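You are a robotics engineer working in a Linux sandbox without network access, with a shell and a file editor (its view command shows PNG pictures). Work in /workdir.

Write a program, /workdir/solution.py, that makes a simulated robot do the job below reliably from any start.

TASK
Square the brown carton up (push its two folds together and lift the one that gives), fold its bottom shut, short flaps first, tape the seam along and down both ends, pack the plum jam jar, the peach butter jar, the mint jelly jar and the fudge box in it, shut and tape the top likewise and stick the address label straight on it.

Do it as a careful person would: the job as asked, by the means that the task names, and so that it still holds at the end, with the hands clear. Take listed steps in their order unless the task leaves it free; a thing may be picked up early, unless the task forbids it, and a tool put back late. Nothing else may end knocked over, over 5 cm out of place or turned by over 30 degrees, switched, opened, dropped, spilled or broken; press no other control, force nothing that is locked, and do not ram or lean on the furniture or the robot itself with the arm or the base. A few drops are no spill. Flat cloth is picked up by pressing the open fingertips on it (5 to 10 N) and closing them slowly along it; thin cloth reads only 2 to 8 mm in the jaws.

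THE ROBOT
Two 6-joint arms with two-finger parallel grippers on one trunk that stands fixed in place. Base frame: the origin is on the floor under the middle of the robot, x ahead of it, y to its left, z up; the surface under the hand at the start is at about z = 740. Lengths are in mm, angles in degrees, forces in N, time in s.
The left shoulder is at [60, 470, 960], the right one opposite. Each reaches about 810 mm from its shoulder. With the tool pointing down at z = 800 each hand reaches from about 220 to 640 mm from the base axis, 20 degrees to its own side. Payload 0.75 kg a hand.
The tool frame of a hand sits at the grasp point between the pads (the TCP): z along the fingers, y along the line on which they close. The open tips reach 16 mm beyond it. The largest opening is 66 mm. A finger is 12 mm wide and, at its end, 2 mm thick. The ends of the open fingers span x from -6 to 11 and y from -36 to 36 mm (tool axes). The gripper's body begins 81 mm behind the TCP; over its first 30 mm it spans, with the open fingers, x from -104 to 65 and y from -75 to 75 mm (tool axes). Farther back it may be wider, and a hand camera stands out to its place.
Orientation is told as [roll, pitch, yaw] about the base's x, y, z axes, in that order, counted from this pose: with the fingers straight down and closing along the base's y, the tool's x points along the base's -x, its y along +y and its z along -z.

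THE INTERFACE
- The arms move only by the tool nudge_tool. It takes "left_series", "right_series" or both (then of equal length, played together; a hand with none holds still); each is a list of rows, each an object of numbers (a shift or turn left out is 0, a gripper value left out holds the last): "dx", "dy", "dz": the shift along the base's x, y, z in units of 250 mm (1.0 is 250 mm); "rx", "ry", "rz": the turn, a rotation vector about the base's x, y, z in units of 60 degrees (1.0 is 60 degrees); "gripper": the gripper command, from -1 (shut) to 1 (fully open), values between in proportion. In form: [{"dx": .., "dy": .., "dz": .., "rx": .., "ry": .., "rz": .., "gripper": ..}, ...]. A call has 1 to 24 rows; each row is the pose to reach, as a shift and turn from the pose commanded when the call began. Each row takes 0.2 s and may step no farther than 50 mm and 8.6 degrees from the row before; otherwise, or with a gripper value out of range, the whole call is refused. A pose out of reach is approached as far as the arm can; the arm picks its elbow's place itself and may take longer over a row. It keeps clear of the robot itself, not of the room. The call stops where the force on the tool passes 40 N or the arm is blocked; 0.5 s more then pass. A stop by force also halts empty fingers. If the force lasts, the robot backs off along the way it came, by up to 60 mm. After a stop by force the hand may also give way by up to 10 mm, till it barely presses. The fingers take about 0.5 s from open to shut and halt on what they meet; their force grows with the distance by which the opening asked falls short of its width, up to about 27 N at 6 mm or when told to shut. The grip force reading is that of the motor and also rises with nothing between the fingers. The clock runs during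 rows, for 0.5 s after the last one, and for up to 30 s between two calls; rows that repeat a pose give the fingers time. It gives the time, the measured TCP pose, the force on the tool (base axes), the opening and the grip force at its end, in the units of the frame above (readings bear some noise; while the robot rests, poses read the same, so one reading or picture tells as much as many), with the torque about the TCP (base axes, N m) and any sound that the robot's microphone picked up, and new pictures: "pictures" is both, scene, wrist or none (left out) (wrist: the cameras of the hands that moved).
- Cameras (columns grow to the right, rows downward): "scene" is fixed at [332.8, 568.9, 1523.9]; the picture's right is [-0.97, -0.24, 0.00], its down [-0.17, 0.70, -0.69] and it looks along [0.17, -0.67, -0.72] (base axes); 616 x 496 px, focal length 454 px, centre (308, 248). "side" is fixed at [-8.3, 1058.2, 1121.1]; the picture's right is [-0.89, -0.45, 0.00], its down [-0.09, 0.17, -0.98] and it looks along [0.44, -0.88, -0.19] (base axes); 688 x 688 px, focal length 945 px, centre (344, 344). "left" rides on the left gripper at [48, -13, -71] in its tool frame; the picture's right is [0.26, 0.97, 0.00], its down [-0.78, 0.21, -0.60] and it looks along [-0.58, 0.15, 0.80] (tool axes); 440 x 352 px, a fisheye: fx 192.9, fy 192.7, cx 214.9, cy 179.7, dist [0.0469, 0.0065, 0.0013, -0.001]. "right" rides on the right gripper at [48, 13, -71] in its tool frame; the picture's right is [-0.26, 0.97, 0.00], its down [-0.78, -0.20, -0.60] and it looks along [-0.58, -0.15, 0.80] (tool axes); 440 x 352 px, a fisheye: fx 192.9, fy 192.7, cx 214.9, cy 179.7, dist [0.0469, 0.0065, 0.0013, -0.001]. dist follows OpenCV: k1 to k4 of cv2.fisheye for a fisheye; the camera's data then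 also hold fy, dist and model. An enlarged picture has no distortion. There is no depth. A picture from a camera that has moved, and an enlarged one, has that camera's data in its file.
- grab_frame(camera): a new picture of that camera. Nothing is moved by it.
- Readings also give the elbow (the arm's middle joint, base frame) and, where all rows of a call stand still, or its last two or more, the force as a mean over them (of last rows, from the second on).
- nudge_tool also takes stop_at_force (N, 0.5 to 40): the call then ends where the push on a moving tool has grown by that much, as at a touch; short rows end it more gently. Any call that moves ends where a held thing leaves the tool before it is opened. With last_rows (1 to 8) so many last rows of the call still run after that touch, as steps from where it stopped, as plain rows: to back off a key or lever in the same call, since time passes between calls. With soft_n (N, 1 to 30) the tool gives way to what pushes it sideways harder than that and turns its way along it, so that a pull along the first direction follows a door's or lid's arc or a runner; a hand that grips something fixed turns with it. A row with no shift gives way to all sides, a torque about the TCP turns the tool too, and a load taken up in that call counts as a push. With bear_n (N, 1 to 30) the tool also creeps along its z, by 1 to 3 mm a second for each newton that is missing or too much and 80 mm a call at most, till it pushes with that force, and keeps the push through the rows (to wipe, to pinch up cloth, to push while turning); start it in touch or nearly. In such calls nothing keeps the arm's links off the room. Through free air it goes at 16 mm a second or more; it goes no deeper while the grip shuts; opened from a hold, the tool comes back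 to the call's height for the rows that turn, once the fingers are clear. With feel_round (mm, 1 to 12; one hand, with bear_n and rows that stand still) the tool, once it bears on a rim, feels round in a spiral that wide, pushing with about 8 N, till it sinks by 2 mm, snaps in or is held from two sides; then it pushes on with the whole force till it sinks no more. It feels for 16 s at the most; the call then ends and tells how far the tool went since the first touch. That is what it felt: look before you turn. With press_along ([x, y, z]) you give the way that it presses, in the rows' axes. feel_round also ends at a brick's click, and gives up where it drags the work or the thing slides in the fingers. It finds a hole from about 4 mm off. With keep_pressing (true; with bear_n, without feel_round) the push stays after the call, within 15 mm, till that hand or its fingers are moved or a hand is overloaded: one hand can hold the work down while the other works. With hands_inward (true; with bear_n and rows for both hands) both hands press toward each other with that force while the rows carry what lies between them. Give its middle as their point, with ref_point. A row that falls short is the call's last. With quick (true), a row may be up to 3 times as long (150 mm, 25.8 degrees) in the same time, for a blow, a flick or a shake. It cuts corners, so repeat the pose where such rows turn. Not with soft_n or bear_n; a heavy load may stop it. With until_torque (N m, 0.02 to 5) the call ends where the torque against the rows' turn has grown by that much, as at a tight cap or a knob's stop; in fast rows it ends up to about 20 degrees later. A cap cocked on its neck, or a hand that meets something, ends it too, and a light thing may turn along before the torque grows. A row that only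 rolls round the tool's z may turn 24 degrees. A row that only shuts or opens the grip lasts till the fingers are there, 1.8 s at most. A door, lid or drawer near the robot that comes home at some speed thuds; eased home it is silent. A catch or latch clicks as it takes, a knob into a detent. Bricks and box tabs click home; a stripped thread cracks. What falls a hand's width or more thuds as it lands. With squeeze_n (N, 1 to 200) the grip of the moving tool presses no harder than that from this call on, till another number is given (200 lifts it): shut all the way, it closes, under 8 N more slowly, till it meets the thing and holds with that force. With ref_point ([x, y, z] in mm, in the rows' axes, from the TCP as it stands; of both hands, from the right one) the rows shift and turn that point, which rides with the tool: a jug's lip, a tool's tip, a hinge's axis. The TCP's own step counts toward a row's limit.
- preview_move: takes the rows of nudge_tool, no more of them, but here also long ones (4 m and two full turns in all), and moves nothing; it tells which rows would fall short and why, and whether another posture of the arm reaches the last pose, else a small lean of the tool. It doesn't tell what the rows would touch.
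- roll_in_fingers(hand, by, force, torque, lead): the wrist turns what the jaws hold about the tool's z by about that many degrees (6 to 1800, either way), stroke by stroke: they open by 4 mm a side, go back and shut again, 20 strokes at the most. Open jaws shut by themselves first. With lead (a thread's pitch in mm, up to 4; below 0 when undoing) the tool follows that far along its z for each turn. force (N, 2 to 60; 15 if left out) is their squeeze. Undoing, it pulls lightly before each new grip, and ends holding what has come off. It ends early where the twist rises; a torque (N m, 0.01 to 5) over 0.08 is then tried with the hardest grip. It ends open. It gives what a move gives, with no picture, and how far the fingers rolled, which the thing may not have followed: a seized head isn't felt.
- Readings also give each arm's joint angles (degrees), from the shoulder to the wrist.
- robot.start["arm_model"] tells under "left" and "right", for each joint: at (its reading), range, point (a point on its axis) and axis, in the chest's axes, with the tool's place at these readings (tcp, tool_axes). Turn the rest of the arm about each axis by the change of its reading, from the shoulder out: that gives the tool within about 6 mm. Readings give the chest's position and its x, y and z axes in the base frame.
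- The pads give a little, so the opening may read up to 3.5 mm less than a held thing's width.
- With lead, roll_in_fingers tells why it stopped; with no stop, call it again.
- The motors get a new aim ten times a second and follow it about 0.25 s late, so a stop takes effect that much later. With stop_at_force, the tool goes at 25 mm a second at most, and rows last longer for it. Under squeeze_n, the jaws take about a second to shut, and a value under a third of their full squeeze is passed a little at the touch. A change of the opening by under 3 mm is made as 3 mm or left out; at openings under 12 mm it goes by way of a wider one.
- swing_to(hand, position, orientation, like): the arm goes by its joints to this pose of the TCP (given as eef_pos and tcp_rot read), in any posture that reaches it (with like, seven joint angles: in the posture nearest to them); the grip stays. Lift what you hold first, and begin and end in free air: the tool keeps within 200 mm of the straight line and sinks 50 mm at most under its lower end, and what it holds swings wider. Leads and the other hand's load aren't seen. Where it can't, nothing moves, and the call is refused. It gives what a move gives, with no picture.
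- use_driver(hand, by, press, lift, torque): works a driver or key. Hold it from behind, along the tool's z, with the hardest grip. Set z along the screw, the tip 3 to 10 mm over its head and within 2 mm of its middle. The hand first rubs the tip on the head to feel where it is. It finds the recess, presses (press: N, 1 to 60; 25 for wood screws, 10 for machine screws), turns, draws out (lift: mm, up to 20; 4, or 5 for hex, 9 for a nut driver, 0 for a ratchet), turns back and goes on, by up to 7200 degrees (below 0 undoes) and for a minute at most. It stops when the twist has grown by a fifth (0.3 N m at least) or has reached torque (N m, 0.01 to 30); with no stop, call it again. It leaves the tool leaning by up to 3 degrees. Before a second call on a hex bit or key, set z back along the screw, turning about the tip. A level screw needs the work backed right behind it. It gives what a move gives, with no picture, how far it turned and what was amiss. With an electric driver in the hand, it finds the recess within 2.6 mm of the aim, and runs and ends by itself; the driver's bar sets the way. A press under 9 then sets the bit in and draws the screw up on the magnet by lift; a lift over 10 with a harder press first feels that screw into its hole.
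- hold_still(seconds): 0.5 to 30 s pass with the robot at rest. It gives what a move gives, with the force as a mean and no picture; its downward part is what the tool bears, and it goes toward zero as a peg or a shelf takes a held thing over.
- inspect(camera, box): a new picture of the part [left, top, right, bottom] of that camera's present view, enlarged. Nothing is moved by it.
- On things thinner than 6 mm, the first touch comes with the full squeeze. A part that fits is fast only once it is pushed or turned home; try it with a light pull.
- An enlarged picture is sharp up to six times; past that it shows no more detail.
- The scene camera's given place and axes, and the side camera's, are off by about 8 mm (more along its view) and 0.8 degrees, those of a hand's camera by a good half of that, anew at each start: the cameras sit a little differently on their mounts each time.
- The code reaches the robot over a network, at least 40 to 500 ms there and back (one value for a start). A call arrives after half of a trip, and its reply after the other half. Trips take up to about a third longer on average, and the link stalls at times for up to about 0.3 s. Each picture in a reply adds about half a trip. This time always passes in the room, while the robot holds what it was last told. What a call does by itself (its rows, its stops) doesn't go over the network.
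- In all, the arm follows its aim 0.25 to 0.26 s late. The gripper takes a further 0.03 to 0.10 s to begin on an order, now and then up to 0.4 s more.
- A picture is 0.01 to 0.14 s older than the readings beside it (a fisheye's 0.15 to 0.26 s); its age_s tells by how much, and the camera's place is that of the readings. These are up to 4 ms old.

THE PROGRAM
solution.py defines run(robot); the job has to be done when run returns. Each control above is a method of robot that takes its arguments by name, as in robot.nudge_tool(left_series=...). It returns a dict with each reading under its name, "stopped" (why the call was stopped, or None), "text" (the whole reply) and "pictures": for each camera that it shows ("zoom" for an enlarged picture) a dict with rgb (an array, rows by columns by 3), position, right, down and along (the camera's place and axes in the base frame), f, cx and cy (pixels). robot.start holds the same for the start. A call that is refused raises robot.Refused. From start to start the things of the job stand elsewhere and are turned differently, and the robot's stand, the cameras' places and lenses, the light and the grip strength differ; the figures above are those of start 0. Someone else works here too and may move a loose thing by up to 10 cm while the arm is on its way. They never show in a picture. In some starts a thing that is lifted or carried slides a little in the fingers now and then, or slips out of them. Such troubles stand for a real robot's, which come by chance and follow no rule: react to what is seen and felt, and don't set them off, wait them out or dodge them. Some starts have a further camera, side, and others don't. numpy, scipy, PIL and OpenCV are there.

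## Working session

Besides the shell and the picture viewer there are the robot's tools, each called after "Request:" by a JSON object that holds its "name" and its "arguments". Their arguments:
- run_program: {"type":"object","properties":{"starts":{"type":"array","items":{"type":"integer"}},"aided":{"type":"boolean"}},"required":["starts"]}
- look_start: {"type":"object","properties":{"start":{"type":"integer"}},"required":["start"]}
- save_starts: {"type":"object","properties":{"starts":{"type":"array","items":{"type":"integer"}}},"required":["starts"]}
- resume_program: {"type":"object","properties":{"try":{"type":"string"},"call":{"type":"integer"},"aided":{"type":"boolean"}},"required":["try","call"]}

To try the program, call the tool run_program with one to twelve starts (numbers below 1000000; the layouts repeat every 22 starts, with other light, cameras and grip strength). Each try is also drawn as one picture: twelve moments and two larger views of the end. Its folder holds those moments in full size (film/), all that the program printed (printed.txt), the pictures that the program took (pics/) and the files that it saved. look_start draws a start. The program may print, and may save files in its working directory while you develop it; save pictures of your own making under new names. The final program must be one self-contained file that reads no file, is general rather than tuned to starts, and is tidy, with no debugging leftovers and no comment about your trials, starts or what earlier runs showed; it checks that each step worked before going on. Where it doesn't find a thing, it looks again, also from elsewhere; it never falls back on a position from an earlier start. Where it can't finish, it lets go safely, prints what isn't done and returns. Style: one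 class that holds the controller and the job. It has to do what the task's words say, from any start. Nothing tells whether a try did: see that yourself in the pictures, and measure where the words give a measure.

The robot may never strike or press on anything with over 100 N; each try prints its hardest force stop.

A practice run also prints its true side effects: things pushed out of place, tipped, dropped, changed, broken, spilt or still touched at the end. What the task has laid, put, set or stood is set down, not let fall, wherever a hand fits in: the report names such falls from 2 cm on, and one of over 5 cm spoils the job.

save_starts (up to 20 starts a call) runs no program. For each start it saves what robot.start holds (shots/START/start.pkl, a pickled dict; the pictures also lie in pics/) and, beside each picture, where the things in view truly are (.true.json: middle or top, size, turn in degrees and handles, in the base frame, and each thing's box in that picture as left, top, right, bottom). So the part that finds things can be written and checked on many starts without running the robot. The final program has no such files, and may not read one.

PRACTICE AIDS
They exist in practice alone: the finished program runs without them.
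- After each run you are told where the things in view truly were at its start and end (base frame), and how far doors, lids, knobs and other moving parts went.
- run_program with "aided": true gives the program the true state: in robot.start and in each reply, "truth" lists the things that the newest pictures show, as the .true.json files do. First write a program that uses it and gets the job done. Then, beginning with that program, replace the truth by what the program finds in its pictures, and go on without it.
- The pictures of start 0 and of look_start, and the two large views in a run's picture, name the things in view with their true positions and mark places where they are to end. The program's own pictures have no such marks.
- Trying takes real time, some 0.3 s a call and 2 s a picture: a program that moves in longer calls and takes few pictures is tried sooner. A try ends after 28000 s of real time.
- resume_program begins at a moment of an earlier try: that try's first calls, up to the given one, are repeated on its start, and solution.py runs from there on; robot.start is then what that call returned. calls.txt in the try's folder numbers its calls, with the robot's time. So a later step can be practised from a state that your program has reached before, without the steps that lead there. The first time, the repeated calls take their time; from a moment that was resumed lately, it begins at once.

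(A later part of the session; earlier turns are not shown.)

```bash
cd /workdir; cat src/c_calibrate.py src/d_see.py src/e_fit.py src/j_find.py
```

```text
    # ------------------------------------------------------------------ cameras

    def look(self, side):
        """A picture from a hand's camera, with the joint angles it was taken at."""
        self.call(self.robot.hold_still, seconds=.5)
        view = dict(self.robot.grab_frame(camera=side)['pictures'][side])
        view.update(side=side, joints=self.joints(side), opening=self.opening(side),
                    other=self.joints(SIDE[-SIGN[side]]))
        point, rot = forward(side, view['joints'])
        view['mount'] = (rot.T @ (view['position'] - point),
                         rot.T @ np.c_[view['right'], view['down'], view['along']])
        return self.place_camera(view)

    def place_camera(self, view):
        error = self.errors[view['side']]
        point, rot = self.true_pose(view['side'], view['joints'])
        view['eye'] = point + rot @ (view['mount'][0] + error[9:12])
        view['axes'] = rot @ from_rotvec(error[12:]) @ view['mount'][1]
        return view

    @staticmethod
    def lens(view, angle):
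        """Picture radius, in focal lengths, of a ray `angle` radians off the fisheye's axis."""
        return angle * np.polyval([*view['dist'][::-1], 1], angle * angle)

    def rays(self, view, pixels):
        """Directions, in the camera's axes, that these pixels look along."""
        flat = (np.asarray(pixels, float) - (view['cx'], view['cy'])) / (view['f'], view['fy'])
        radius = np.linalg.norm(flat, axis=-1, keepdims=True) + 1e-9
        angles = np.linspace(0, 1.6, 800)
        angle = np.interp(radius, self.lens(view, angles), angles)
        return np.concatenate([flat / radius * np.sin(angle), np.cos(angle)], -1)

    def project(self, view, points):
        local = (points - view['eye']) @ view['axes']
        radius = np.linalg.norm(local[..., :2], axis=-1, keepdims=True) + 1e-9
        scale = self.lens(view, np.arctan2(radius, local[..., 2:])) / radius
        return local[..., :2] * scale * (view['f'], view['fy']) + (view['cx'], view['cy'])

    def match_features(self, views):
        """Rays to the same spots from pairs of views: (view, view, ray, ray), as arrays."""
        sift = cv2.SIFT_create(700, contrastThreshold=.015, enable_precise_upscale=True)
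        found = []
        for view in views:
            points, marks = sift.detectAndCompute(
                cv2.cvtColor(view['rgb'], cv2.COLOR_RGB2GRAY), None)
            small = [i for i, point in enumerate(points) if point.size < 12]
            marks = np.sqrt(marks[small] / marks[small].sum(1, keepdims=True))
            found.append((self.rays(view, [points[i].pt for i in small]), marks))
        matches = []
        for i, (rays_i, marks_i) in enumerate(found):
            for j, (rays_j, marks_j) in enumerate(found[:i]):
                unlike = 1 - marks_i @ marks_j.T
                best = unlike.argmin(1)
                least, second = np.partition(unlike, 1, axis=1)[:, :2].T
                on_fingers = np.linalg.norm(rays_i - rays_j[best], axis=1) < .02
                good = ((least < .55 * second) & ~on_fingers
                        & (unlike.argmin(0)[best] == np.arange(len(best))))
                matches += [(i, j, rays_i[k], rays_j[best[k]]) for k in np.flatnonzero(good)]
        return [np.array(column) for column in zip(*matches)]

    def calibrate(self, views):
        """Finds the errors of joints and camera mounts with which all views agree."""
        first, second, rays_a, rays_b = self.match_features(views)
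        spread = np.tile(vec(1, .4, .4, 3, 2, 3, 2, 2, 1, 4, 4, 4, .3, .3, .3), 2)

        def misses(x):
            self.errors = {'left': x[:15].copy(), 'right': x[15:].copy()}
            eyes = np.array([self.place_camera(view)['eye'] for view in views])
            axes = np.array([view['axes'] for view in views])
            a = np.einsum('nij,nj->ni', axes[first], rays_a)
            b = np.einsum('nij,nj->ni', axes[second], rays_b)
            base = unit(eyes[second] - eyes[first])
            across_a, across_b = np.cross(base, a), np.cross(base, b)
            size = np.sqrt((across_a**2 + across_b**2).sum(1) + .01)
            return (across_a * b).sum(1) / size * views[0]['f']

        x = np.zeros(30)
        for gate, scale in ((25, 5), (6, 1.5), (2, .5)):
            kept = np.abs(misses(x)) < gate

            def residuals(x):
                soft = np.sqrt(np.log1p((misses(x)[kept] / scale)**2))
                return np.r_[np.copysign(soft, misses(x)[kept]) * .5, x / spread]
            x = least_squares(residuals, x, x_scale=spread, ftol=1e-4).x
        return np.count_nonzero(np.abs(misses(x)) < 1)


    # ------------------------------------------------------------------ seeing

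    def unhidden(self, view):
        """Where a picture shows the room, and not the fingers or the rim of the lens."""
        rows, columns = view['rgb'].shape[:2]
        mask = np.zeros((rows, columns), np.uint8)
        cv2.circle(mask, (round(view['cx']), round(view['cy'])), 215, 1, -1)
        point, rot = self.true_pose(view['side'], view['joints'])
        for k in (1, -1):
            rings = np.array([[(x * half, k * (view['opening'] / 2 + y), z)
                               for x in (1, 0, -1) for y in (-2, thick)]
                              for z in np.linspace(19, -73, 14)
                              for half, thick in [np.minimum(vec(8, 4) + (16 - z) * vec(.32, .4), 27)]])
            pixels = self.project(view, point + rings @ rot.T).astype(np.int32)
            for pair in zip(pixels, pixels[1:]):
                cv2.fillConvexPoly(mask, cv2.convexHull(np.vstack(pair)), 0)
        return mask.astype(np.float32)

    def tints(self, view):
        """The picture as warmth, redness, brightness and a fourth layer that is 1 where it counts."""
        if 'tints' not in view:
            red, green, blue = np.moveaxis(np.log(view['rgb'].astype(np.float32) + 6), 2, 0)
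            mask, light = self.unhidden(view), (red + green + blue) / 3
            around = cv2.blur(light * mask, (101, 101)) / (cv2.blur(mask, (101, 101)) + 1e-6)
            view['tints'] = np.dstack([red - blue, 1.7 * (.58 * red - green + .42 * blue),
                                       light - around, mask])
        return view['tints'] - np.append(self.table_tint[view['side']], 0).astype(np.float32)

    def sample(self, view, image, points):
        """What an image of this view holds at a two-dimensional array of points."""
        return cv2.remap(image, self.project(view, points).astype(np.float32), None, cv2.INTER_LINEAR)

    def balance_colours(self, views):
        """Takes the table's own tint, as each camera shows it, for neutral."""
        table = level_grid(vec(480, 0, TABLE), 160, 560, 20)
        for side in SIGN:
            seen = np.vstack([self.sample(view, self.tints(view), table).reshape(-1, 4)
                              for view in views if view['side'] == side])
            self.table_tint[side] += np.median(seen[seen[:, 3] > .99, :3], axis=0) * (1, 1, 0)

    def top_view(self, views, grid):
        """The tints of a level grid of points, from the views that see each point best."""
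        total = np.zeros(grid.shape[:2] + (4,))
        for view in views:
            seen = self.sample(view, self.tints(view), grid)
            ray = view['eye'] - grid
            weight = (seen[..., 3] > .99) * (1e5 * ray[..., 2] / np.linalg.norm(ray, axis=2)**3 / 300)**2
            total += seen * weight[..., None]
        return (total[..., :3] / (total[..., 3:] + 1e-9)).astype(np.float32)

    @staticmethod
    def likeness(top, shapes, yaw, step):
        """For each point of a top view, how well a pattern laid there correlates with it."""
        size = max(math.hypot(abs(x) + a, abs(y) + b) + r for x, y, a, b, r, _ in shapes) + 12
        grid = level_grid(0, size, size, step) @ rz(yaw)
        pattern, mask = np.zeros(grid.shape, np.float32), np.zeros(grid.shape[:2], np.float32)
        for *shape, tint in shapes:
            distance = outside(grid, *shape)
            pattern += np.clip(.5 - distance / (step + 1), 0, 1)[..., None] * (tint - pattern)
            mask = np.maximum(mask, distance < size / 8)
        mask /= mask.sum()
        pattern -= (pattern * mask[..., None]).sum((0, 1))
        product = sum(cv2.filter2D(top[..., i], -1, pattern[..., i] * mask) for i in range(3))
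        variance = (cv2.filter2D(top * top, -1, mask) - cv2.filter2D(top, -1, mask)**2).sum(2)
        expected = (pattern**2 * mask[..., None]).sum()
        return product / np.sqrt(expected * (np.maximum(variance, 0) + expected / 8))

    def match_pattern(self, name, views, centre, span, yaws, step, avoid=()):
        """The (likeness, place, yaw) that fits a thing's pattern best within a span of a centre."""
        margin = 225 if name == CARTON else 175 if name == GUN else 100
        grid = level_grid(vec(*centre[:2], 0), span[0] + margin, span[1] + margin, step)
        allowed = outside(grid, *centre[:2], *span, 0) <= 0
        for place in avoid:
            allowed &= outside(grid, *place[:2], 0, 0, 45) > 0
        layers = [(self.top_view(views, grid + Z * z), shapes) for z, shapes in PATTERNS[name]]
        best = -1, centre, 0
        for yaw in yaws:
            fits = allowed * np.mean([self.likeness(*layer, yaw, step) for layer in layers], axis=0)
            if fits.max() > best[0]:
                best = fits.max(), grid[np.unravel_index(fits.argmax(), fits.shape)], yaw
        return best

    def locate(self, name, views, centre, span, yaws, avoid=()):
        """The same, first roughly and then to the millimetre."""
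        step = 5 if name in (CARTON, GUN) else 3
        _, centre, yaw = self.match_pattern(name, views, centre, span, yaws, step, avoid)
        yaws = [0] if name in JARS else yaw + np.arange(-6, 6.1, 1.5)
        fit, centre, yaw = self.match_pattern(name, views, centre, (9, 9), yaws, step / 3)
        return fit, vec(*centre[:2], PATTERNS[name][0][0]), yaw

    def evidence(self, view, colour):
        """Per pixel: 1 where it has the colour, -1 where it has not, 0 where a hand hides it."""
        warmth, redness, _, seen = np.moveaxis(self.tints(view), 2, 0)
        red = np.clip((redness - .45) / .15, -1, 1)
        warm = np.clip((warmth - .55 * colour[0]) / .12, -1, 1)
        side = SIDE[-SIGN[view['side']]]
        other = hand_outline(side, self.true_pose(side, view['other']), 30)
        hidden = np.zeros_like(seen)
        if ((other - view['eye']) @ view['axes'][:, 2]).min() > 30:
            cv2.fillConvexPoly(hidden, cv2.convexHull(self.project(view, other).astype(np.int32)), 1)
        found = red if colour == RED else np.minimum(warm, -red)
        return seen * np.maximum(found, hidden - 1)

    def outline_score(self, views, solids, margin):
        """A function that tells how well the outlines of (colour, corners) solids fit the views.

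        The views are resampled as plain cameras that frame the given solids with a margin.
        """
        frames, colours = [], sorted({colour for colour, _ in solids})
        for view in views:
            rays = np.vstack([corners for _, corners in solids]) - view['eye']
            along = unit(unit(rays).mean(0))
            right = unit(np.cross(view['axes'][:, 1], along))
            axes = np.c_[right, np.cross(along, right), along]
            focal = 160 / min(np.abs(rays @ axes[:, :2] / (rays @ axes[:, 2:])).max() + margin, 1.7)
            grid = view['eye'] + level_grid(Z * focal, 160, 160, 1).swapaxes(0, 1) @ axes.T
            layers = [self.sample(view, self.evidence(view, colour), grid) for colour in colours]
            for layer in layers:
                known = np.abs(layer)
                layer -= .6 * known * cv2.blur(layer, (21, 21)) / (cv2.blur(known, (21, 21)) + 1e-3)
            frames.append((view['eye'], axes, focal, layers))

        def score(solids):
            total = area = 0
            for eye, axes, focal, layers in frames:
                canvas = np.zeros((321, 321), np.uint8)
                for colour, corners in solids:
                    local = (corners - eye) @ axes
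                    pixels = 16 * (local[:, :2] * focal / np.maximum(local[:, 2:], 5) + 160)
                    cv2.fillConvexPoly(canvas, cv2.convexHull(pixels.astype(np.int32)),
                                       colours.index(colour) + 1, shift=4)
                for i, layer in enumerate(layers):
                    covered = layer[canvas == i + 1]
                    total, area = total + covered.sum(), area + np.abs(covered).sum()
            return total, total / (area + 1)
        return score

    @staticmethod
    def best_fit(score, start, steps):
        for scale in (1, .3):
            simplex = start + np.vstack([0 * steps, np.diag(steps * scale)])
            start = minimize(lambda x: -score(x), start, method='Nelder-Mead', options={
                'initial_simplex': simplex, 'xatol': .15, 'fatol': math.inf, 'maxfev': 500}).x
        return start

    def fit_carton(self, views, shapes):
        """The (shape, centre, yaw, bends) that fits best, and how purely brown its outline is."""
        centre, yaw = self.things[CARTON]
        score = self.outline_score(views, carton_solids('standing', *centre[:2], yaw, 0), .25)
        fits = []
        for shape in shapes:
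            def fit(x):
                return score(carton_solids(shape, *x))[0]
            tried = [vec(centre[0] + x, centre[1] + y, yaw + turn, *bends)
                     for x, y, turn, bends in itertools.product(
                         (0, -55, 55), (0, -55, 55), (0, -30, 30, -60, 60, 90), BENDS[shape])]
            expected = max(tried[:len(BENDS[shape])], key=fit)
            for start in [expected] + sorted(tried, key=fit)[-3:]:
                x = self.best_fit(fit, start, vec(20, 20, 12, -12, -12)[:len(start)])
                fits.append((*score(carton_solids(shape, *x)), shape, x))
        _, purity, shape, x = max(fits, key=lambda fit: fit[0])
        turned = abs(wrap(x[2] - yaw)) > 90
        bends = x[3:][::-1] if turned else x[3:]
        return shape, vec(*x[:2], RIMS[shape]), yaw + wrap(x[2] - yaw, 180), bends, purity

    def fit_gun(self, view):
        """How the hand holds the gun, and how purely the gun's colours fill its outline."""
        point, rot = self.true_pose('right', view['joints'])

        def grip(x):
            return x[:3], from_rotvec(x[3:]) @ GUN_GRIP[1]

        def solids(x):
            place, turn = grip(x)
            return [(colour, point + (corners - place) @ turn @ rot.T) for colour, corners in GUN_SOLIDS]

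        def fit(x):
            return score(solids(x))[0] - 240 * np.log1p(((x - usual) / spread)**2).sum()

        usual, spread = vec(40, 0, -2, 0, -4, 0), vec(80, 3.5, 3.5, 2.5, 5, 80)
        score = self.outline_score([view], solids(usual), .1)
        tried = [usual + (u, 0, 0, 0, pivot, turn) for u, pivot, turn in itertools.product(
            (-16, -8, 0, 8), (-20, -10, 0, 10), (0, 8, 16))]
        x = self.best_fit(fit, max(tried, key=fit), vec(5, 2, 3, 2, 4, 4))
        return grip(x), score(solids(x))[1]

    # ------------------------------------------------------------------ finding things

    def tour(self, side, stations):
        views = []
        for joints in stations:
            self.swing_joints(side, joints)
            views.append(self.look(side))
        return views

    def survey(self):
        """Looks round with both hands, calibrates the arms from the pictures and finds all things."""
        views = []
        for side in SIGN:
            self.swing_joints(side, TOUR[-1])
        for aside in (0, 8, -8):
            for side in SIGN:
                views += self.tour(side, TOUR + aside * vec(1, 0, 0, 0, 0, 1))
            if self.calibrate(views) > 300:
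                self.balance_colours(views)
                if self.find_all(views):
                    return
        raise Unfinished('not all things for the job were found')

    def find_all(self, views):
        found = {}
        for name in (CARTON, GUN, LABEL, FUDGE):
            found[name] = self.locate(name, views, *WHOLE_TABLE, range(0, 360, 10))
        lids = []
        for _ in range(7):
            lids.append(self.locate(JARS[0], views, *WHOLE_TABLE, [0], [lid[1] for lid in lids]))
        tints = [self.glass_tint(views, lid[1]) for lid in lids]
        for name in JARS:
            found[name] = max(((fit - max(0, math.dist(tint, GLASS[name]) - .35), centre, 0)
                               for (fit, centre, _), tint in zip(lids, tints)), key=lambda jar: jar[0])
        for name, (fit, centre, yaw) in found.items():
            self.put(name, centre, wrap(yaw))
        self.things[CARTON][0][2] = TABLE
        self.table = self.top_view(views, TABLE_GRID)
        self.trace('! found', *[f'{name[:4]} {fit:.2f}' for name, (fit, _, _) in found.items()])
        return all(fit > LIKENESS[name] for name, (fit, _, _) in found.items())

    def glass_tint(self, views, centre):
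        """The tint of a jar's contents, as the views show it from the side."""
        seen = [np.ones((1, 4))]
        for view in views:
            toward = view['eye'] - centre
            wall = np.array([[vec(*centre[:2], z) + rz(bearing(toward) + a) @ X * 25
                              for a in range(-30, 31, 15)] for z in range(750, 791, 8)])
            if unit(toward)[2] < .8 and np.linalg.norm(toward) < 650:
                seen.append(self.sample(view, self.tints(view), wall).reshape(-1, 4))
        seen = np.vstack(seen)
        seen = seen[seen[:, 3] > .99, :3]
        return np.median(seen[seen[:, 2] <= np.percentile(seen[:, 2], 60)], axis=0)

    def put(self, name, centre, yaw):
        self.things[name] = centre, yaw
        if name == LABEL:
            self.things[FEEDER] = centre + rz(yaw) @ Y * 26, yaw

    def is_bare(self, spot):
        """Whether the survey showed nothing but table round this spot."""
        tints = self.table[outside(TABLE_GRID, *spot[:2], 0, 0, 55) < 0]
        return (np.abs(tints) > (.15, .15, .3)).any(1).mean() < .1

    def still_there(self, name, side):
        """Looks at a thing from where the hand is. False if it has moved; it is then found anew."""
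        centre, yaw = self.things[name]
        yaws = [0] if name in JARS else yaw + vec(-6, 0, 6)
        fit, seen, turn = self.locate(name, [self.look(side)], centre, (9, 9), yaws)
        self.trace('! seen', name, round(fit, 2), seen - centre, turn - yaw)
        if fit > LIKENESS[name] and np.linalg.norm((seen - centre)[:2]) < 12:
            if self.pose(side)[0][2] > seen[2] + 90:
                self.put(name, seen, turn)
            return True
        self.rise(side)
        self.search(name, side)
        return False

    def search(self, name, side):
        """Finds a thing again: near where it was, from above, or else anywhere on the table."""
        centre, yaw = self.things[name]
        others = [self.things[other][0] for other in JARS if other != name and other in self.things]
        yaws = [0] if name in JARS else yaw + np.arange(0, 360, 10)
        views = []
        for turn in (0, 50, -50):
            heading = bearing(centre - SHOULDER[side]) + turn
            point = vec(*centre[:2], 1010) - rz(heading) @ X * 50
            self.swing(side, within_reach(side, (point, hand(heading, 75))))
            self.grip(side, 66)
            views.append(self.look(side))
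            fit, seen, turn = self.locate(name, views, centre, (130, 130), yaws, others)
            self.trace('! searched', name, round(fit, 2), seen - centre, turn - yaw)
            if fit > LIKENESS[name] + .05:
                return self.put(name, seen, turn)
        raise Unfinished(f'the {name} was not found again')

    def watch(self, sides, turn):
        """Pictures of the carton, from far enough off to see it whole between the fingers."""
        for side in sides:
            heading = turn - 75 if side == 'left' else turn + 100
            point = vec(400, .6 * self.things[CARTON][0][1], 1020) - rz(heading) @ X * 290
            self.swing(side, within_reach(side, (point, hand(heading, 78))))
        self.move(**{side: [self.shifted(side, 0, 66)] for side in sides})
        return [self.look(side) for side in sides]

    def find_carton(self, *shapes, sides=tuple(SIGN)):
        """Sees which of these shapes the carton has, where it is and how far it is bent."""
        views = []
        for turn in (0, 15, -20):
            views += self.watch(sides, turn)
            shape, centre, yaw, bends, purity = self.fit_carton(views, shapes)
            self.trace('! carton', shape, centre, round(yaw, 1), bends.round(), round(purity, 2))
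            if purity > .6:
                self.shape, self.bends, self.things[CARTON] = shape, bends, (centre, yaw)
                return centre, yaw
        raise Unfinished('the carton was not found as it should be')

    def measure_gun(self):
        grip, purity = self.fit_gun(self.look('right'))
        self.trace('! grip', grip[0], to_rotvec(grip[1] @ GUN_GRIP[1].T), round(purity, 2))
        if purity > .5:
            pivot = to_rotvec(grip[1] @ GUN_GRIP[1].T)[1]
            self.gun_grip = grip[0] * (1, 0, 1), ry(pivot) @ GUN_GRIP[1]
```

```bash
cd /workdir; cat src/k_open.py src/m_pack.py
```

```text
    # ------------------------------------------------------------------ opening the carton

    def at(self, x, y, z, rot, *opening):
        """Fingertips at a place in the carton's frame."""
        centre, yaw = self.things[CARTON]
        return tips_at(centre + rz(yaw) @ vec(x, y, z), rz(yaw) @ rot, *opening)

    def gap(self):
        """The y of the gun's left side and of the feeder's right side."""
        (gun, _), (feeder, yaw) = self.things[GUN], self.things[FEEDER]
        return gun[1] + 65, feeder[1] - np.abs(cos_sin(yaw)).sum() * 60

    def work_place(self):
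        """Where the carton stands for taping and packing."""
        low, high = self.gap()
        return vec(400, max(min(-5, high - 190), low + 130, -35), 0)

    @staticmethod
    def on_fold(k, inward, z, lean=None):
        """Place and attitude of open fingers at the flat carton's left (1) or right (-1) fold."""
        lean = 14.5 - 1.5 * k if lean is None else lean
        return 0, k * (HALF_FLAT - inward), z + 10.5 * cos_sin(lean)[1], hand(-k * 90, 90 - lean)

    def next_stop(self, yaw):
        """Where the flat carton is slid to: far turns are made where there is most room."""
        place, heading = self.flat_place
        if abs(yaw - heading) > 58:
            return vec(430, sum(self.gap()) / 2, TABLE), yaw + np.sign(heading - yaw) * 58
        return place, heading

    def fold_room(self, centre, yaw):
        """How clear of gun and feeder the flat carton is, with a hand beside each fold."""
        shape = np.vstack([rectangle(122, 174), rectangle(70, 110)] + [
            hand_outline(side, tips_at(vec(x, y, z), rot), 66)
            for side, k in SIGN.items() for x, y, z, rot in [self.on_fold(k, -12, 0)]])
        return self.clearance(shape @ rz(yaw).T + centre, (CARTON,) + ITEMS)

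    def plan_squaring(self):
        """Chooses where the flat carton is to lie, and notes what it sweeps on its way there."""
        self.flat_place = min(
            ((vec(x, y, TABLE), yaw) for x, y, yaw in itertools.product(
                range(375, 511, 15), range(-120, 161, 8), range(-15, 16, 5))),
            key=lambda place: (5 * max(0, 15 - self.fold_room(*place)) + abs(place[0][0] - 450) / 6
                               + abs(place[0][1]) / 10 + abs(place[1]) / 2))
        centre, yaw = self.things[CARTON]
        self.swept = rectangle(122, 240) @ rz(self.flat_place[1]).T + self.flat_place[0]
        while True:
            place, heading = self.next_stop(yaw)
            self.swept = np.vstack([self.swept] + [
                rectangle(122, 174) @ rz(yaw + (heading - yaw) * t).T + centre + (place - centre) * t
                for t in np.linspace(.2, 1, 5)])
            centre, yaw = place, heading
            if yaw == self.flat_place[1]:
                return

    def line_up_flat(self):
        """Slides the flat carton, under both hands, to where its folds can be got at."""
        for _ in range(8):
            centre, yaw = self.find_carton('flat')
            place, heading = self.next_stop(yaw)
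            shift, turn = place - centre, heading - yaw
            self.trace('room', round(self.fold_room(centre, yaw)), place, heading)
            if (abs(turn) < 7 and np.linalg.norm(shift) < 20
                    and self.fold_room(centre, yaw) > min(9, self.fold_room(place, heading) - 4)):
                return

            def spot(k, t, z):
                point = centre + shift * t + rz(turn * (t - .5)) @ Y * k * 72 + Z * z
                return within_reach(SIDE[k], tips_at(point, hand(-k * 90, 70), 0))

            self.both(lambda k: [spot(k, 0, 130), spot(k, 0, 30)])
            self.settle(*SIGN)
            self.both(lambda k: [spot(k, 0, 1)], speed=40)
            self.both(lambda k: [spot(k, t, 1) for t in (.25, .5, .75, 1)], speed=50)
            self.trace('dragged')
            self.both(lambda k: [spot(k, 1, 18)], speed=15)
            self.both(lambda k: [spot(k, 1, 130)])
        raise Unfinished('the flat carton would not slide into place')

    def square(self, height):
        """Pushes the folds together, lifts the right one and bends the walls past square.

        The walls give only when the fingertips meet the folds at their very hinges: the left one
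        on the table, the right one about `height` over it. False if they stay flat.
        """
        floor, hinge = {1: 0, -1: 0}, {1: .3, -1: height}

        def fold(k, inward, z, lean=None):
            return self.at(*self.on_fold(k, inward, z + floor[k], lean), 66)

        def pushing(k, inward, lift=0):
            return fold(k, inward, hinge[k] + lift * (k < 0))

        def over_fold(inward, z, lean, depth=14):
            c, s = cos_sin(FINGER_TAPER - lean)
            return within_reach('right', fold(-1, inward - depth * s, z - depth * c, lean))

        def raised(k, angle, z=8):
            c, s = cos_sin(angle)
            if k > 0:
                return fold(k, 6 + z * c / s, z, max(13, angle - 39))
            return over_fold(9 + 145 * (1 - c), 4 + 145 * s, np.interp(angle, (38, 56, 90), (6, -3, -10)),
                             min(14, angle - 32))

        def bent(k, angle):
            c, s = cos_sin(angle)
            if k > 0:
                return fold(k, 6 + 200 * (1 - c), 6 + 200 * s, 51 + angle * .3)
            return over_fold(154 - min(angle, 10) / 2, 149, angle * .48 - 10)

        self.both(lambda k: [fold(k, 0, 130), fold(k, -15, 16)])
        self.settle(*SIGN)
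        self.both(lambda k: [fold(k, -15, -5)], speed=30)
        floor = {k: self.pose(side)[0][2] - fold(k, 0, 0)[0][2] for k, side in SIDE.items()}
        self.trace('floor', vec(*floor.values()))
        self.both(lambda k: [fold(k, -17, 12), pushing(k, -9)], speed=30)
        self.settle(*SIGN, within=.6)
        self.both(lambda k: [pushing(k, -3)], speed=25)
        self.settle(*SIGN, within=.6)
        self.both(lambda k: [pushing(k, 0), pushing(k, 9, 4)], speed=25)
        flat = self.span()
        self.trace('flat', round(flat))
        if flat > 2 * HALF_FLAT - 5:
            self.both(lambda k: [pushing(k, 10, 28), pushing(k, 19, 28), pushing(k, 19, 68)], speed=20)
        self.trace('gave', round(flat - self.span()))
        if not 3 < flat - self.span() < 21:
            self.both(lambda k: [pushing(k, 6, 3), pushing(k, -12, 3), fold(k, -12, 130)], speed=50)
            return False
        self.both(lambda k: [raised(k, angle, .3) for angle in (38, 47, 56)], speed=50)
        self.trace('56')
        self.both(lambda k: [raised(k, 62)])
        low, high = self.gap()
        self.things[CARTON] = vec(445, np.clip(0, low + 145, high - 240) - 72, TABLE), 0
        self.both(lambda k: [raised(k, 62)], speed=50, turn=15)
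        self.trace('57')
        self.both(lambda k: [raised(k, angle) for angle in (71, 80, 90)], speed=50)
        self.trace('square')
        self.both(lambda k: [bent(k, a) for a in (4, 10, 20)], speed=50)
        self.trace('half')
        self.both(lambda k: [bent(k, a) for a in (30, 40, 50)], speed=50)
        self.trace('bent')
        self.both(lambda k: [bent(k, a) for a in (40, 30, 20, 10, 0)], speed=60)
        self.move(left=[self.shifted('left', vec(0, 25, 10)), self.shifted('left', vec(0, 50, 170))],
                  right=[self.shifted('right', vec(0, -50, 0)), self.shifted('right', vec(0, -70, 70))],
                  speed=80)
        return True

    def stand_up(self):
        """Takes the open carton by both short bottom flaps and stands it on its top end."""
        centre, yaw = self.things[CARTON]
        skew = 90 - self.bends[0]
        middle = centre + rz(yaw) @ (rx(skew) @ Z * HALF_WIDTH + Z * 1.5)
        place = self.work_place() * (0, .5, 0) + X * 390

        def flap(k, t, height, back=0, *opening):
            axes = rz(yaw * (1 - t)) @ ry(90 * t)
            skewed = axes @ rx(skew * max(1 - 2 * t, 0))
            rot = axes @ hand(0, 17)
            point = middle + (place - middle) * min(1.5 * t, 1)
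            point = vec(*point[:2], height) + axes @ Y * k * HALF_LENGTH + skewed @ vec(-85, 0, 30)
            return (point - rot[:, 2] * back, rot) + opening

        for side, k in SIGN.items():
            self.swing(side, flap(k, 0, middle[2] + 80, 70), flap(k, 0, middle[2]), flap(k, 1, 878))
        self.both(lambda k: [flap(k, 0, middle[2], 60, 50)])
        self.settle(*SIGN)
        self.both(lambda k: [flap(k, 0, middle[2])], speed=70)
        self.both(lambda k: [flap(k, 0, middle[2], 0, 0)], hold=4)
        self.trace('pinched')
        self.both(lambda k: [flap(k, t, z) for t, z in ((.17, 860), (.45, 888), (.72, 895), (1, 878))],
                  speed=100)
        self.both(lambda k: [flap(k, 1, 858)], speed=40)
        self.trace('stood')
        self.both(lambda k: [flap(k, 1, 861, 0, 40)], hold=3)
        self.move(**{side: [self.shifted(side, Z * 10), within_reach(side, self.shifted(side, Z * 75))]
                     for side in SIGN})
        self.shape, self.things[CARTON] = 'standing', (place, -90)

    def crease_short_flaps(self):
        """Bends both short bottom flaps right in, so that they spring back only to shut."""
        def straddle(k, out, z, lean, opening):
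            return self.at(-k * out, 7, z - 4, rz(90) @ rx(-k * lean) @ DOWN, opening)

        def push(k, angle, radius, lean, opening, off=0):
            out, z = on_flap(HALF_LENGTH, angle, radius, off)
            c, s = cos_sin(lean)
            return straddle(k, out + c * opening / 2, z - s * opening / 2, lean, opening)

        self.both(lambda k: [push(k, 0, 120, 25, 0, 30), push(k, 0, 50, 25, 0, 25)])
        self.settle(*SIGN)
        self.both(lambda k: [push(k, *way) for way in (
            (0, 50, 25, 0), (25, 50, 20, 0), (50, 46, 10, 30), (75, 42, 5, 60), (100, 38, 5, 60),
            (125, 35, 5, 60))], speed=60)
        for opening in (30, 16, 8):
            self.both(lambda k: [straddle(k, 104 - opening / 2, -25, 5, opening)], speed=30, hold=1)
        self.trace('creased')
        self.both(lambda k: [straddle(k, 85, -22, 5, 60), straddle(k, 85, 50, 10, 60),
                             straddle(k, 100, 110, 15, 60)], speed=60)

    # ------------------------------------------------------------------ packing

    def clearance(self, points, but=()):
        """Least distance from these points to the things on the table."""
        return min(block_distance(points, BLOCKS[self.shape if name == CARTON else name], *place)
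                   for name, place in self.things.items() if name not in but)

    def grasp(self, name, heading, flatter):
        """The pose that holds an item, and the one to come at it from.

        A jar is come at level, so that the fingers centre it, the box from above.
        """
        box, rot = name == FUDGE, hand(heading, PACK_PITCH - flatter)
        point = vec(*self.things[name][0][:2], TABLE + (31 if box else 51)) - rot[:, 2] * 8
        return (point, rot), (point - 45 * unit(rot[:, 2] * (1, 1, box)), rot)

    def grasp_cost(self, name, side, heading, flatter):
        poses = self.grasp(name, heading, flatter)
        joints = [self.postures(side, pose)[0] for pose in poses]
        if reach(side, *poses[0]) > 590 or min(map(joint_room, joints)) < 5:
            return math.inf
        outline = np.vstack([hand_outline(side, pose, 66) for pose in poses])
        room = min(self.clearance(outline, [name]), outline[:, 2].min() - TABLE + 10,
                   np.maximum(outline[:, 0] - PLATFORM[0], outline[:, 2] - PLATFORM[1]).min())
        return (4 * max(0, 15 - room) + 2 * flatter + 25 * self.askew(name, heading)
                + 2 * max(0, 22 - min(q[4] for q in joints)) + max(abs(q[3]) for q in joints) / 20
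                + abs(joints[0][5]) / 20 + reach(side, poses[0][0], DOWN) / 20)

    def askew(self, name, heading):
        return name == FUDGE and abs(wrap(self.things[name][1] - heading, 180)) > 7

    def choose_grasp(self, name):
        """The arm, and the heading and flatness of its hand, that suit an item best."""
        ways = itertools.product(SIGN, wrap(self.things[name][1] + np.arange(0, 360, 15)), (0, 8, 16))
        way = min(ways, key=lambda way: self.grasp_cost(name, *way))
        if self.grasp_cost(name, *way) == math.inf:
            raise Unfinished(f'the {name} is out of reach')
        return way

    def holds(self, side, name):
        return abs(self.opening(side) - WIDTHS[name] + 1) < 4

    def come_to(self, name, side, near, flipped=False):
        """Brings the open hand to a pose near a thing, looking on the way whether that stays put."""
        point, rot = near()
        self.swing(side, within_reach(side, (vec(*point[:2], 925), rot)), flipped=flipped)
        self.grip(side, 66)
        if not self.still_there(name, side):
            return False
        point, rot = near()
        self.go(side, within_reach(side, (vec(*point[:2], max(point[2], 838)), rot)))
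        if not self.still_there(name, side):
            return False
        self.go(side, within_reach(side, near()))
        self.settle(side)
        return True

    def turn_box(self, side, heading):
        """Turns the fudge box where it lies, till it points along a heading."""
        def pose(turned, up=0):
            centre, yaw = self.things[FUDGE]
            rot = within_reach(side, (centre, hand(heading + wrap(yaw - heading, 180) * (1 - turned))))[1]
            return tips_at(vec(*centre[:2], TABLE + 19 + up), rot)

        if self.come_to(FUDGE, side, lambda: pose(0, 45)):
            self.go(side, pose(0), speed=40)
            self.grip(side, 0, squeeze_n=8)
            self.go(side, pose(.3), pose(.6), pose(1))
            self.trace('turned', heading)
            self.let_go(side, 66)
            self.things[FUDGE] = self.things[FUDGE][0], heading

    def pick(self, name):
        """Takes an item up. Gives the arm, and the heading and flatness of its hand."""
        for _ in range(8):
            side, heading, flatter = self.choose_grasp(name)
            if self.askew(name, heading):
                self.turn_box(side, heading)
            elif (self.come_to(name, side, lambda: self.grasp(name, heading, flatter)[1])
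                  and not self.askew(name, heading)):
                self.go(side, self.grasp(name, heading, flatter)[0], speed=60)
                self.grip(side, 0, squeeze_n=10 if name == FUDGE else 200)
                self.payload[side] = .1 if name == FUDGE else .2
                lifted = self.go(side, within_reach(side, self.shifted(side, Z * 15)), speed=40)
                self.trace('picked', name, heading, flatter)
                if lifted and self.holds(side, name):
                    return side, heading, flatter
                self.let_go(side, 66)
            self.rise(side)
        raise Unfinished(f'the {name} could not be picked up')

    def rise(self, side):
        self.go(side, within_reach(side, self.shifted(side, Z * max(0, 910 - self.goal(side)[0][2]))))

    def let_go(self, side, opening):
        self.grip(side, opening, squeeze_n=200)
        self.payload[side] = 0

    def in_lane(self, name, centre):
        """Whether an item here would be in the way of the work on the carton."""
        if centre[0] < 605 and abs(centre[1] - self.work_place()[1]) < 270:
            return True
        return self.shape == 'flat' and block_distance(self.swept, BLOCKS[name], centre, 0) < 25

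    def free_spot(self, name, side):
        """A bare place aside, handy for this arm and near the item."""
        centre = self.things[name][0]
        spots = [vec(x, y * SIGN[side], TABLE) for x in range(420, 641, 20) for y in range(200, 561, 20)]
        return min(spots, key=lambda spot: (
            1000 * (self.in_lane(name, spot) or not self.is_bare(spot))
            + 10 * max(0, 90 - self.clearance(spot[None], [name]))
            + abs(np.linalg.norm((spot - SHOULDER[side])[:2]) - 550)
            + np.linalg.norm(spot - centre) / 5))

    def set_aside(self, name, side, heading, flatter):
        """Carries the held item to a free spot and turns it for a good grasp."""
        start, rot = self.grasp(name, heading, flatter)[0]
        spot = self.free_spot(name, side)

        def cost(new):
            self.things[name] = spot, new
            return (self.grasp_cost(name, side, new, flatter) + self.grasp_cost(name, side, new, 0)
                    + abs(wrap(new - heading)) / 15)

        self.things[name] = spot, min(range(-90, 91, 15), key=cost)
        point, turned = self.grasp(name, self.things[name][1], flatter)[0]
        self.go(side, within_reach(side, (start + Z * 95, rot)), (point + Z * 95, turned),
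                (point + Z * 15, turned))
        self.lower(side, point[2] - 1)
        self.trace('aside', name, spot)
        self.let_go(side, 66)
        self.rise(side)

    def clear_lane(self):
        self.widen_gap()
        self.plan_squaring()
        for name in ITEMS:
            if self.in_lane(name, self.things[name][0]):
                self.set_aside(name, *self.pick(name))

    def put_in(self, name, side, grasp, end):
        """Takes the held item in at the far side, where the hand fits, and over to its slot."""
        k = SIGN[side]
        level = grasp[0][2] + 7

        def pose(x, y, above, turn):
            centre, yaw = self.things[CARTON]
            rot = hand(yaw - k * (90 - turn), PACK_PITCH)
            point = centre + rz(yaw) @ vec(x, -k * y, 0) - rot[:, 2] * 8
            return within_reach(side, (vec(*point[:2], level + above), rot))

        entry, slot = (28, (8, 24, 8, 5)) if name == FUDGE else (34, (end * 52, 43, 8, end * 35))
        self.go(side, within_reach(side, (grasp[0] + Z * 190, grasp[1])), pose(0, entry, 195, 0))
        self.go(side, pose(0, entry, 178, 0), speed=60)
        self.settle(side, within=3)
        self.go(side, pose(0, entry, 40, 0), speed=70)
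        self.trace('in')
        self.go(side, pose(*slot), speed=40)
        self.lower(side, level - 2)
        self.trace('down')
        self.let_go(side, WIDTHS[name] + 8)
        self.go(side, pose(slot[0] * .8, entry, 35, slot[3] * .8), pose(0, entry, 50, 0), speed=50)
        self.go(side, pose(0, entry, 150, 0))
        self.shift(side, vec(-40, k * 170, 20), 66)
        del self.things[name]

    def pack(self):
        ends = {side: [1, -1] for side in SIGN}
        for name in ITEMS:
            self.find_carton('open')
            side, heading, flatter = self.pick(name)
            if flatter:
                self.set_aside(name, side, heading, flatter)
                side, heading, flatter = self.pick(name)
            self.put_in(name, side, self.grasp(name, heading, flatter)[0],
                        0 if name == FUDGE else ends[side].pop())
```

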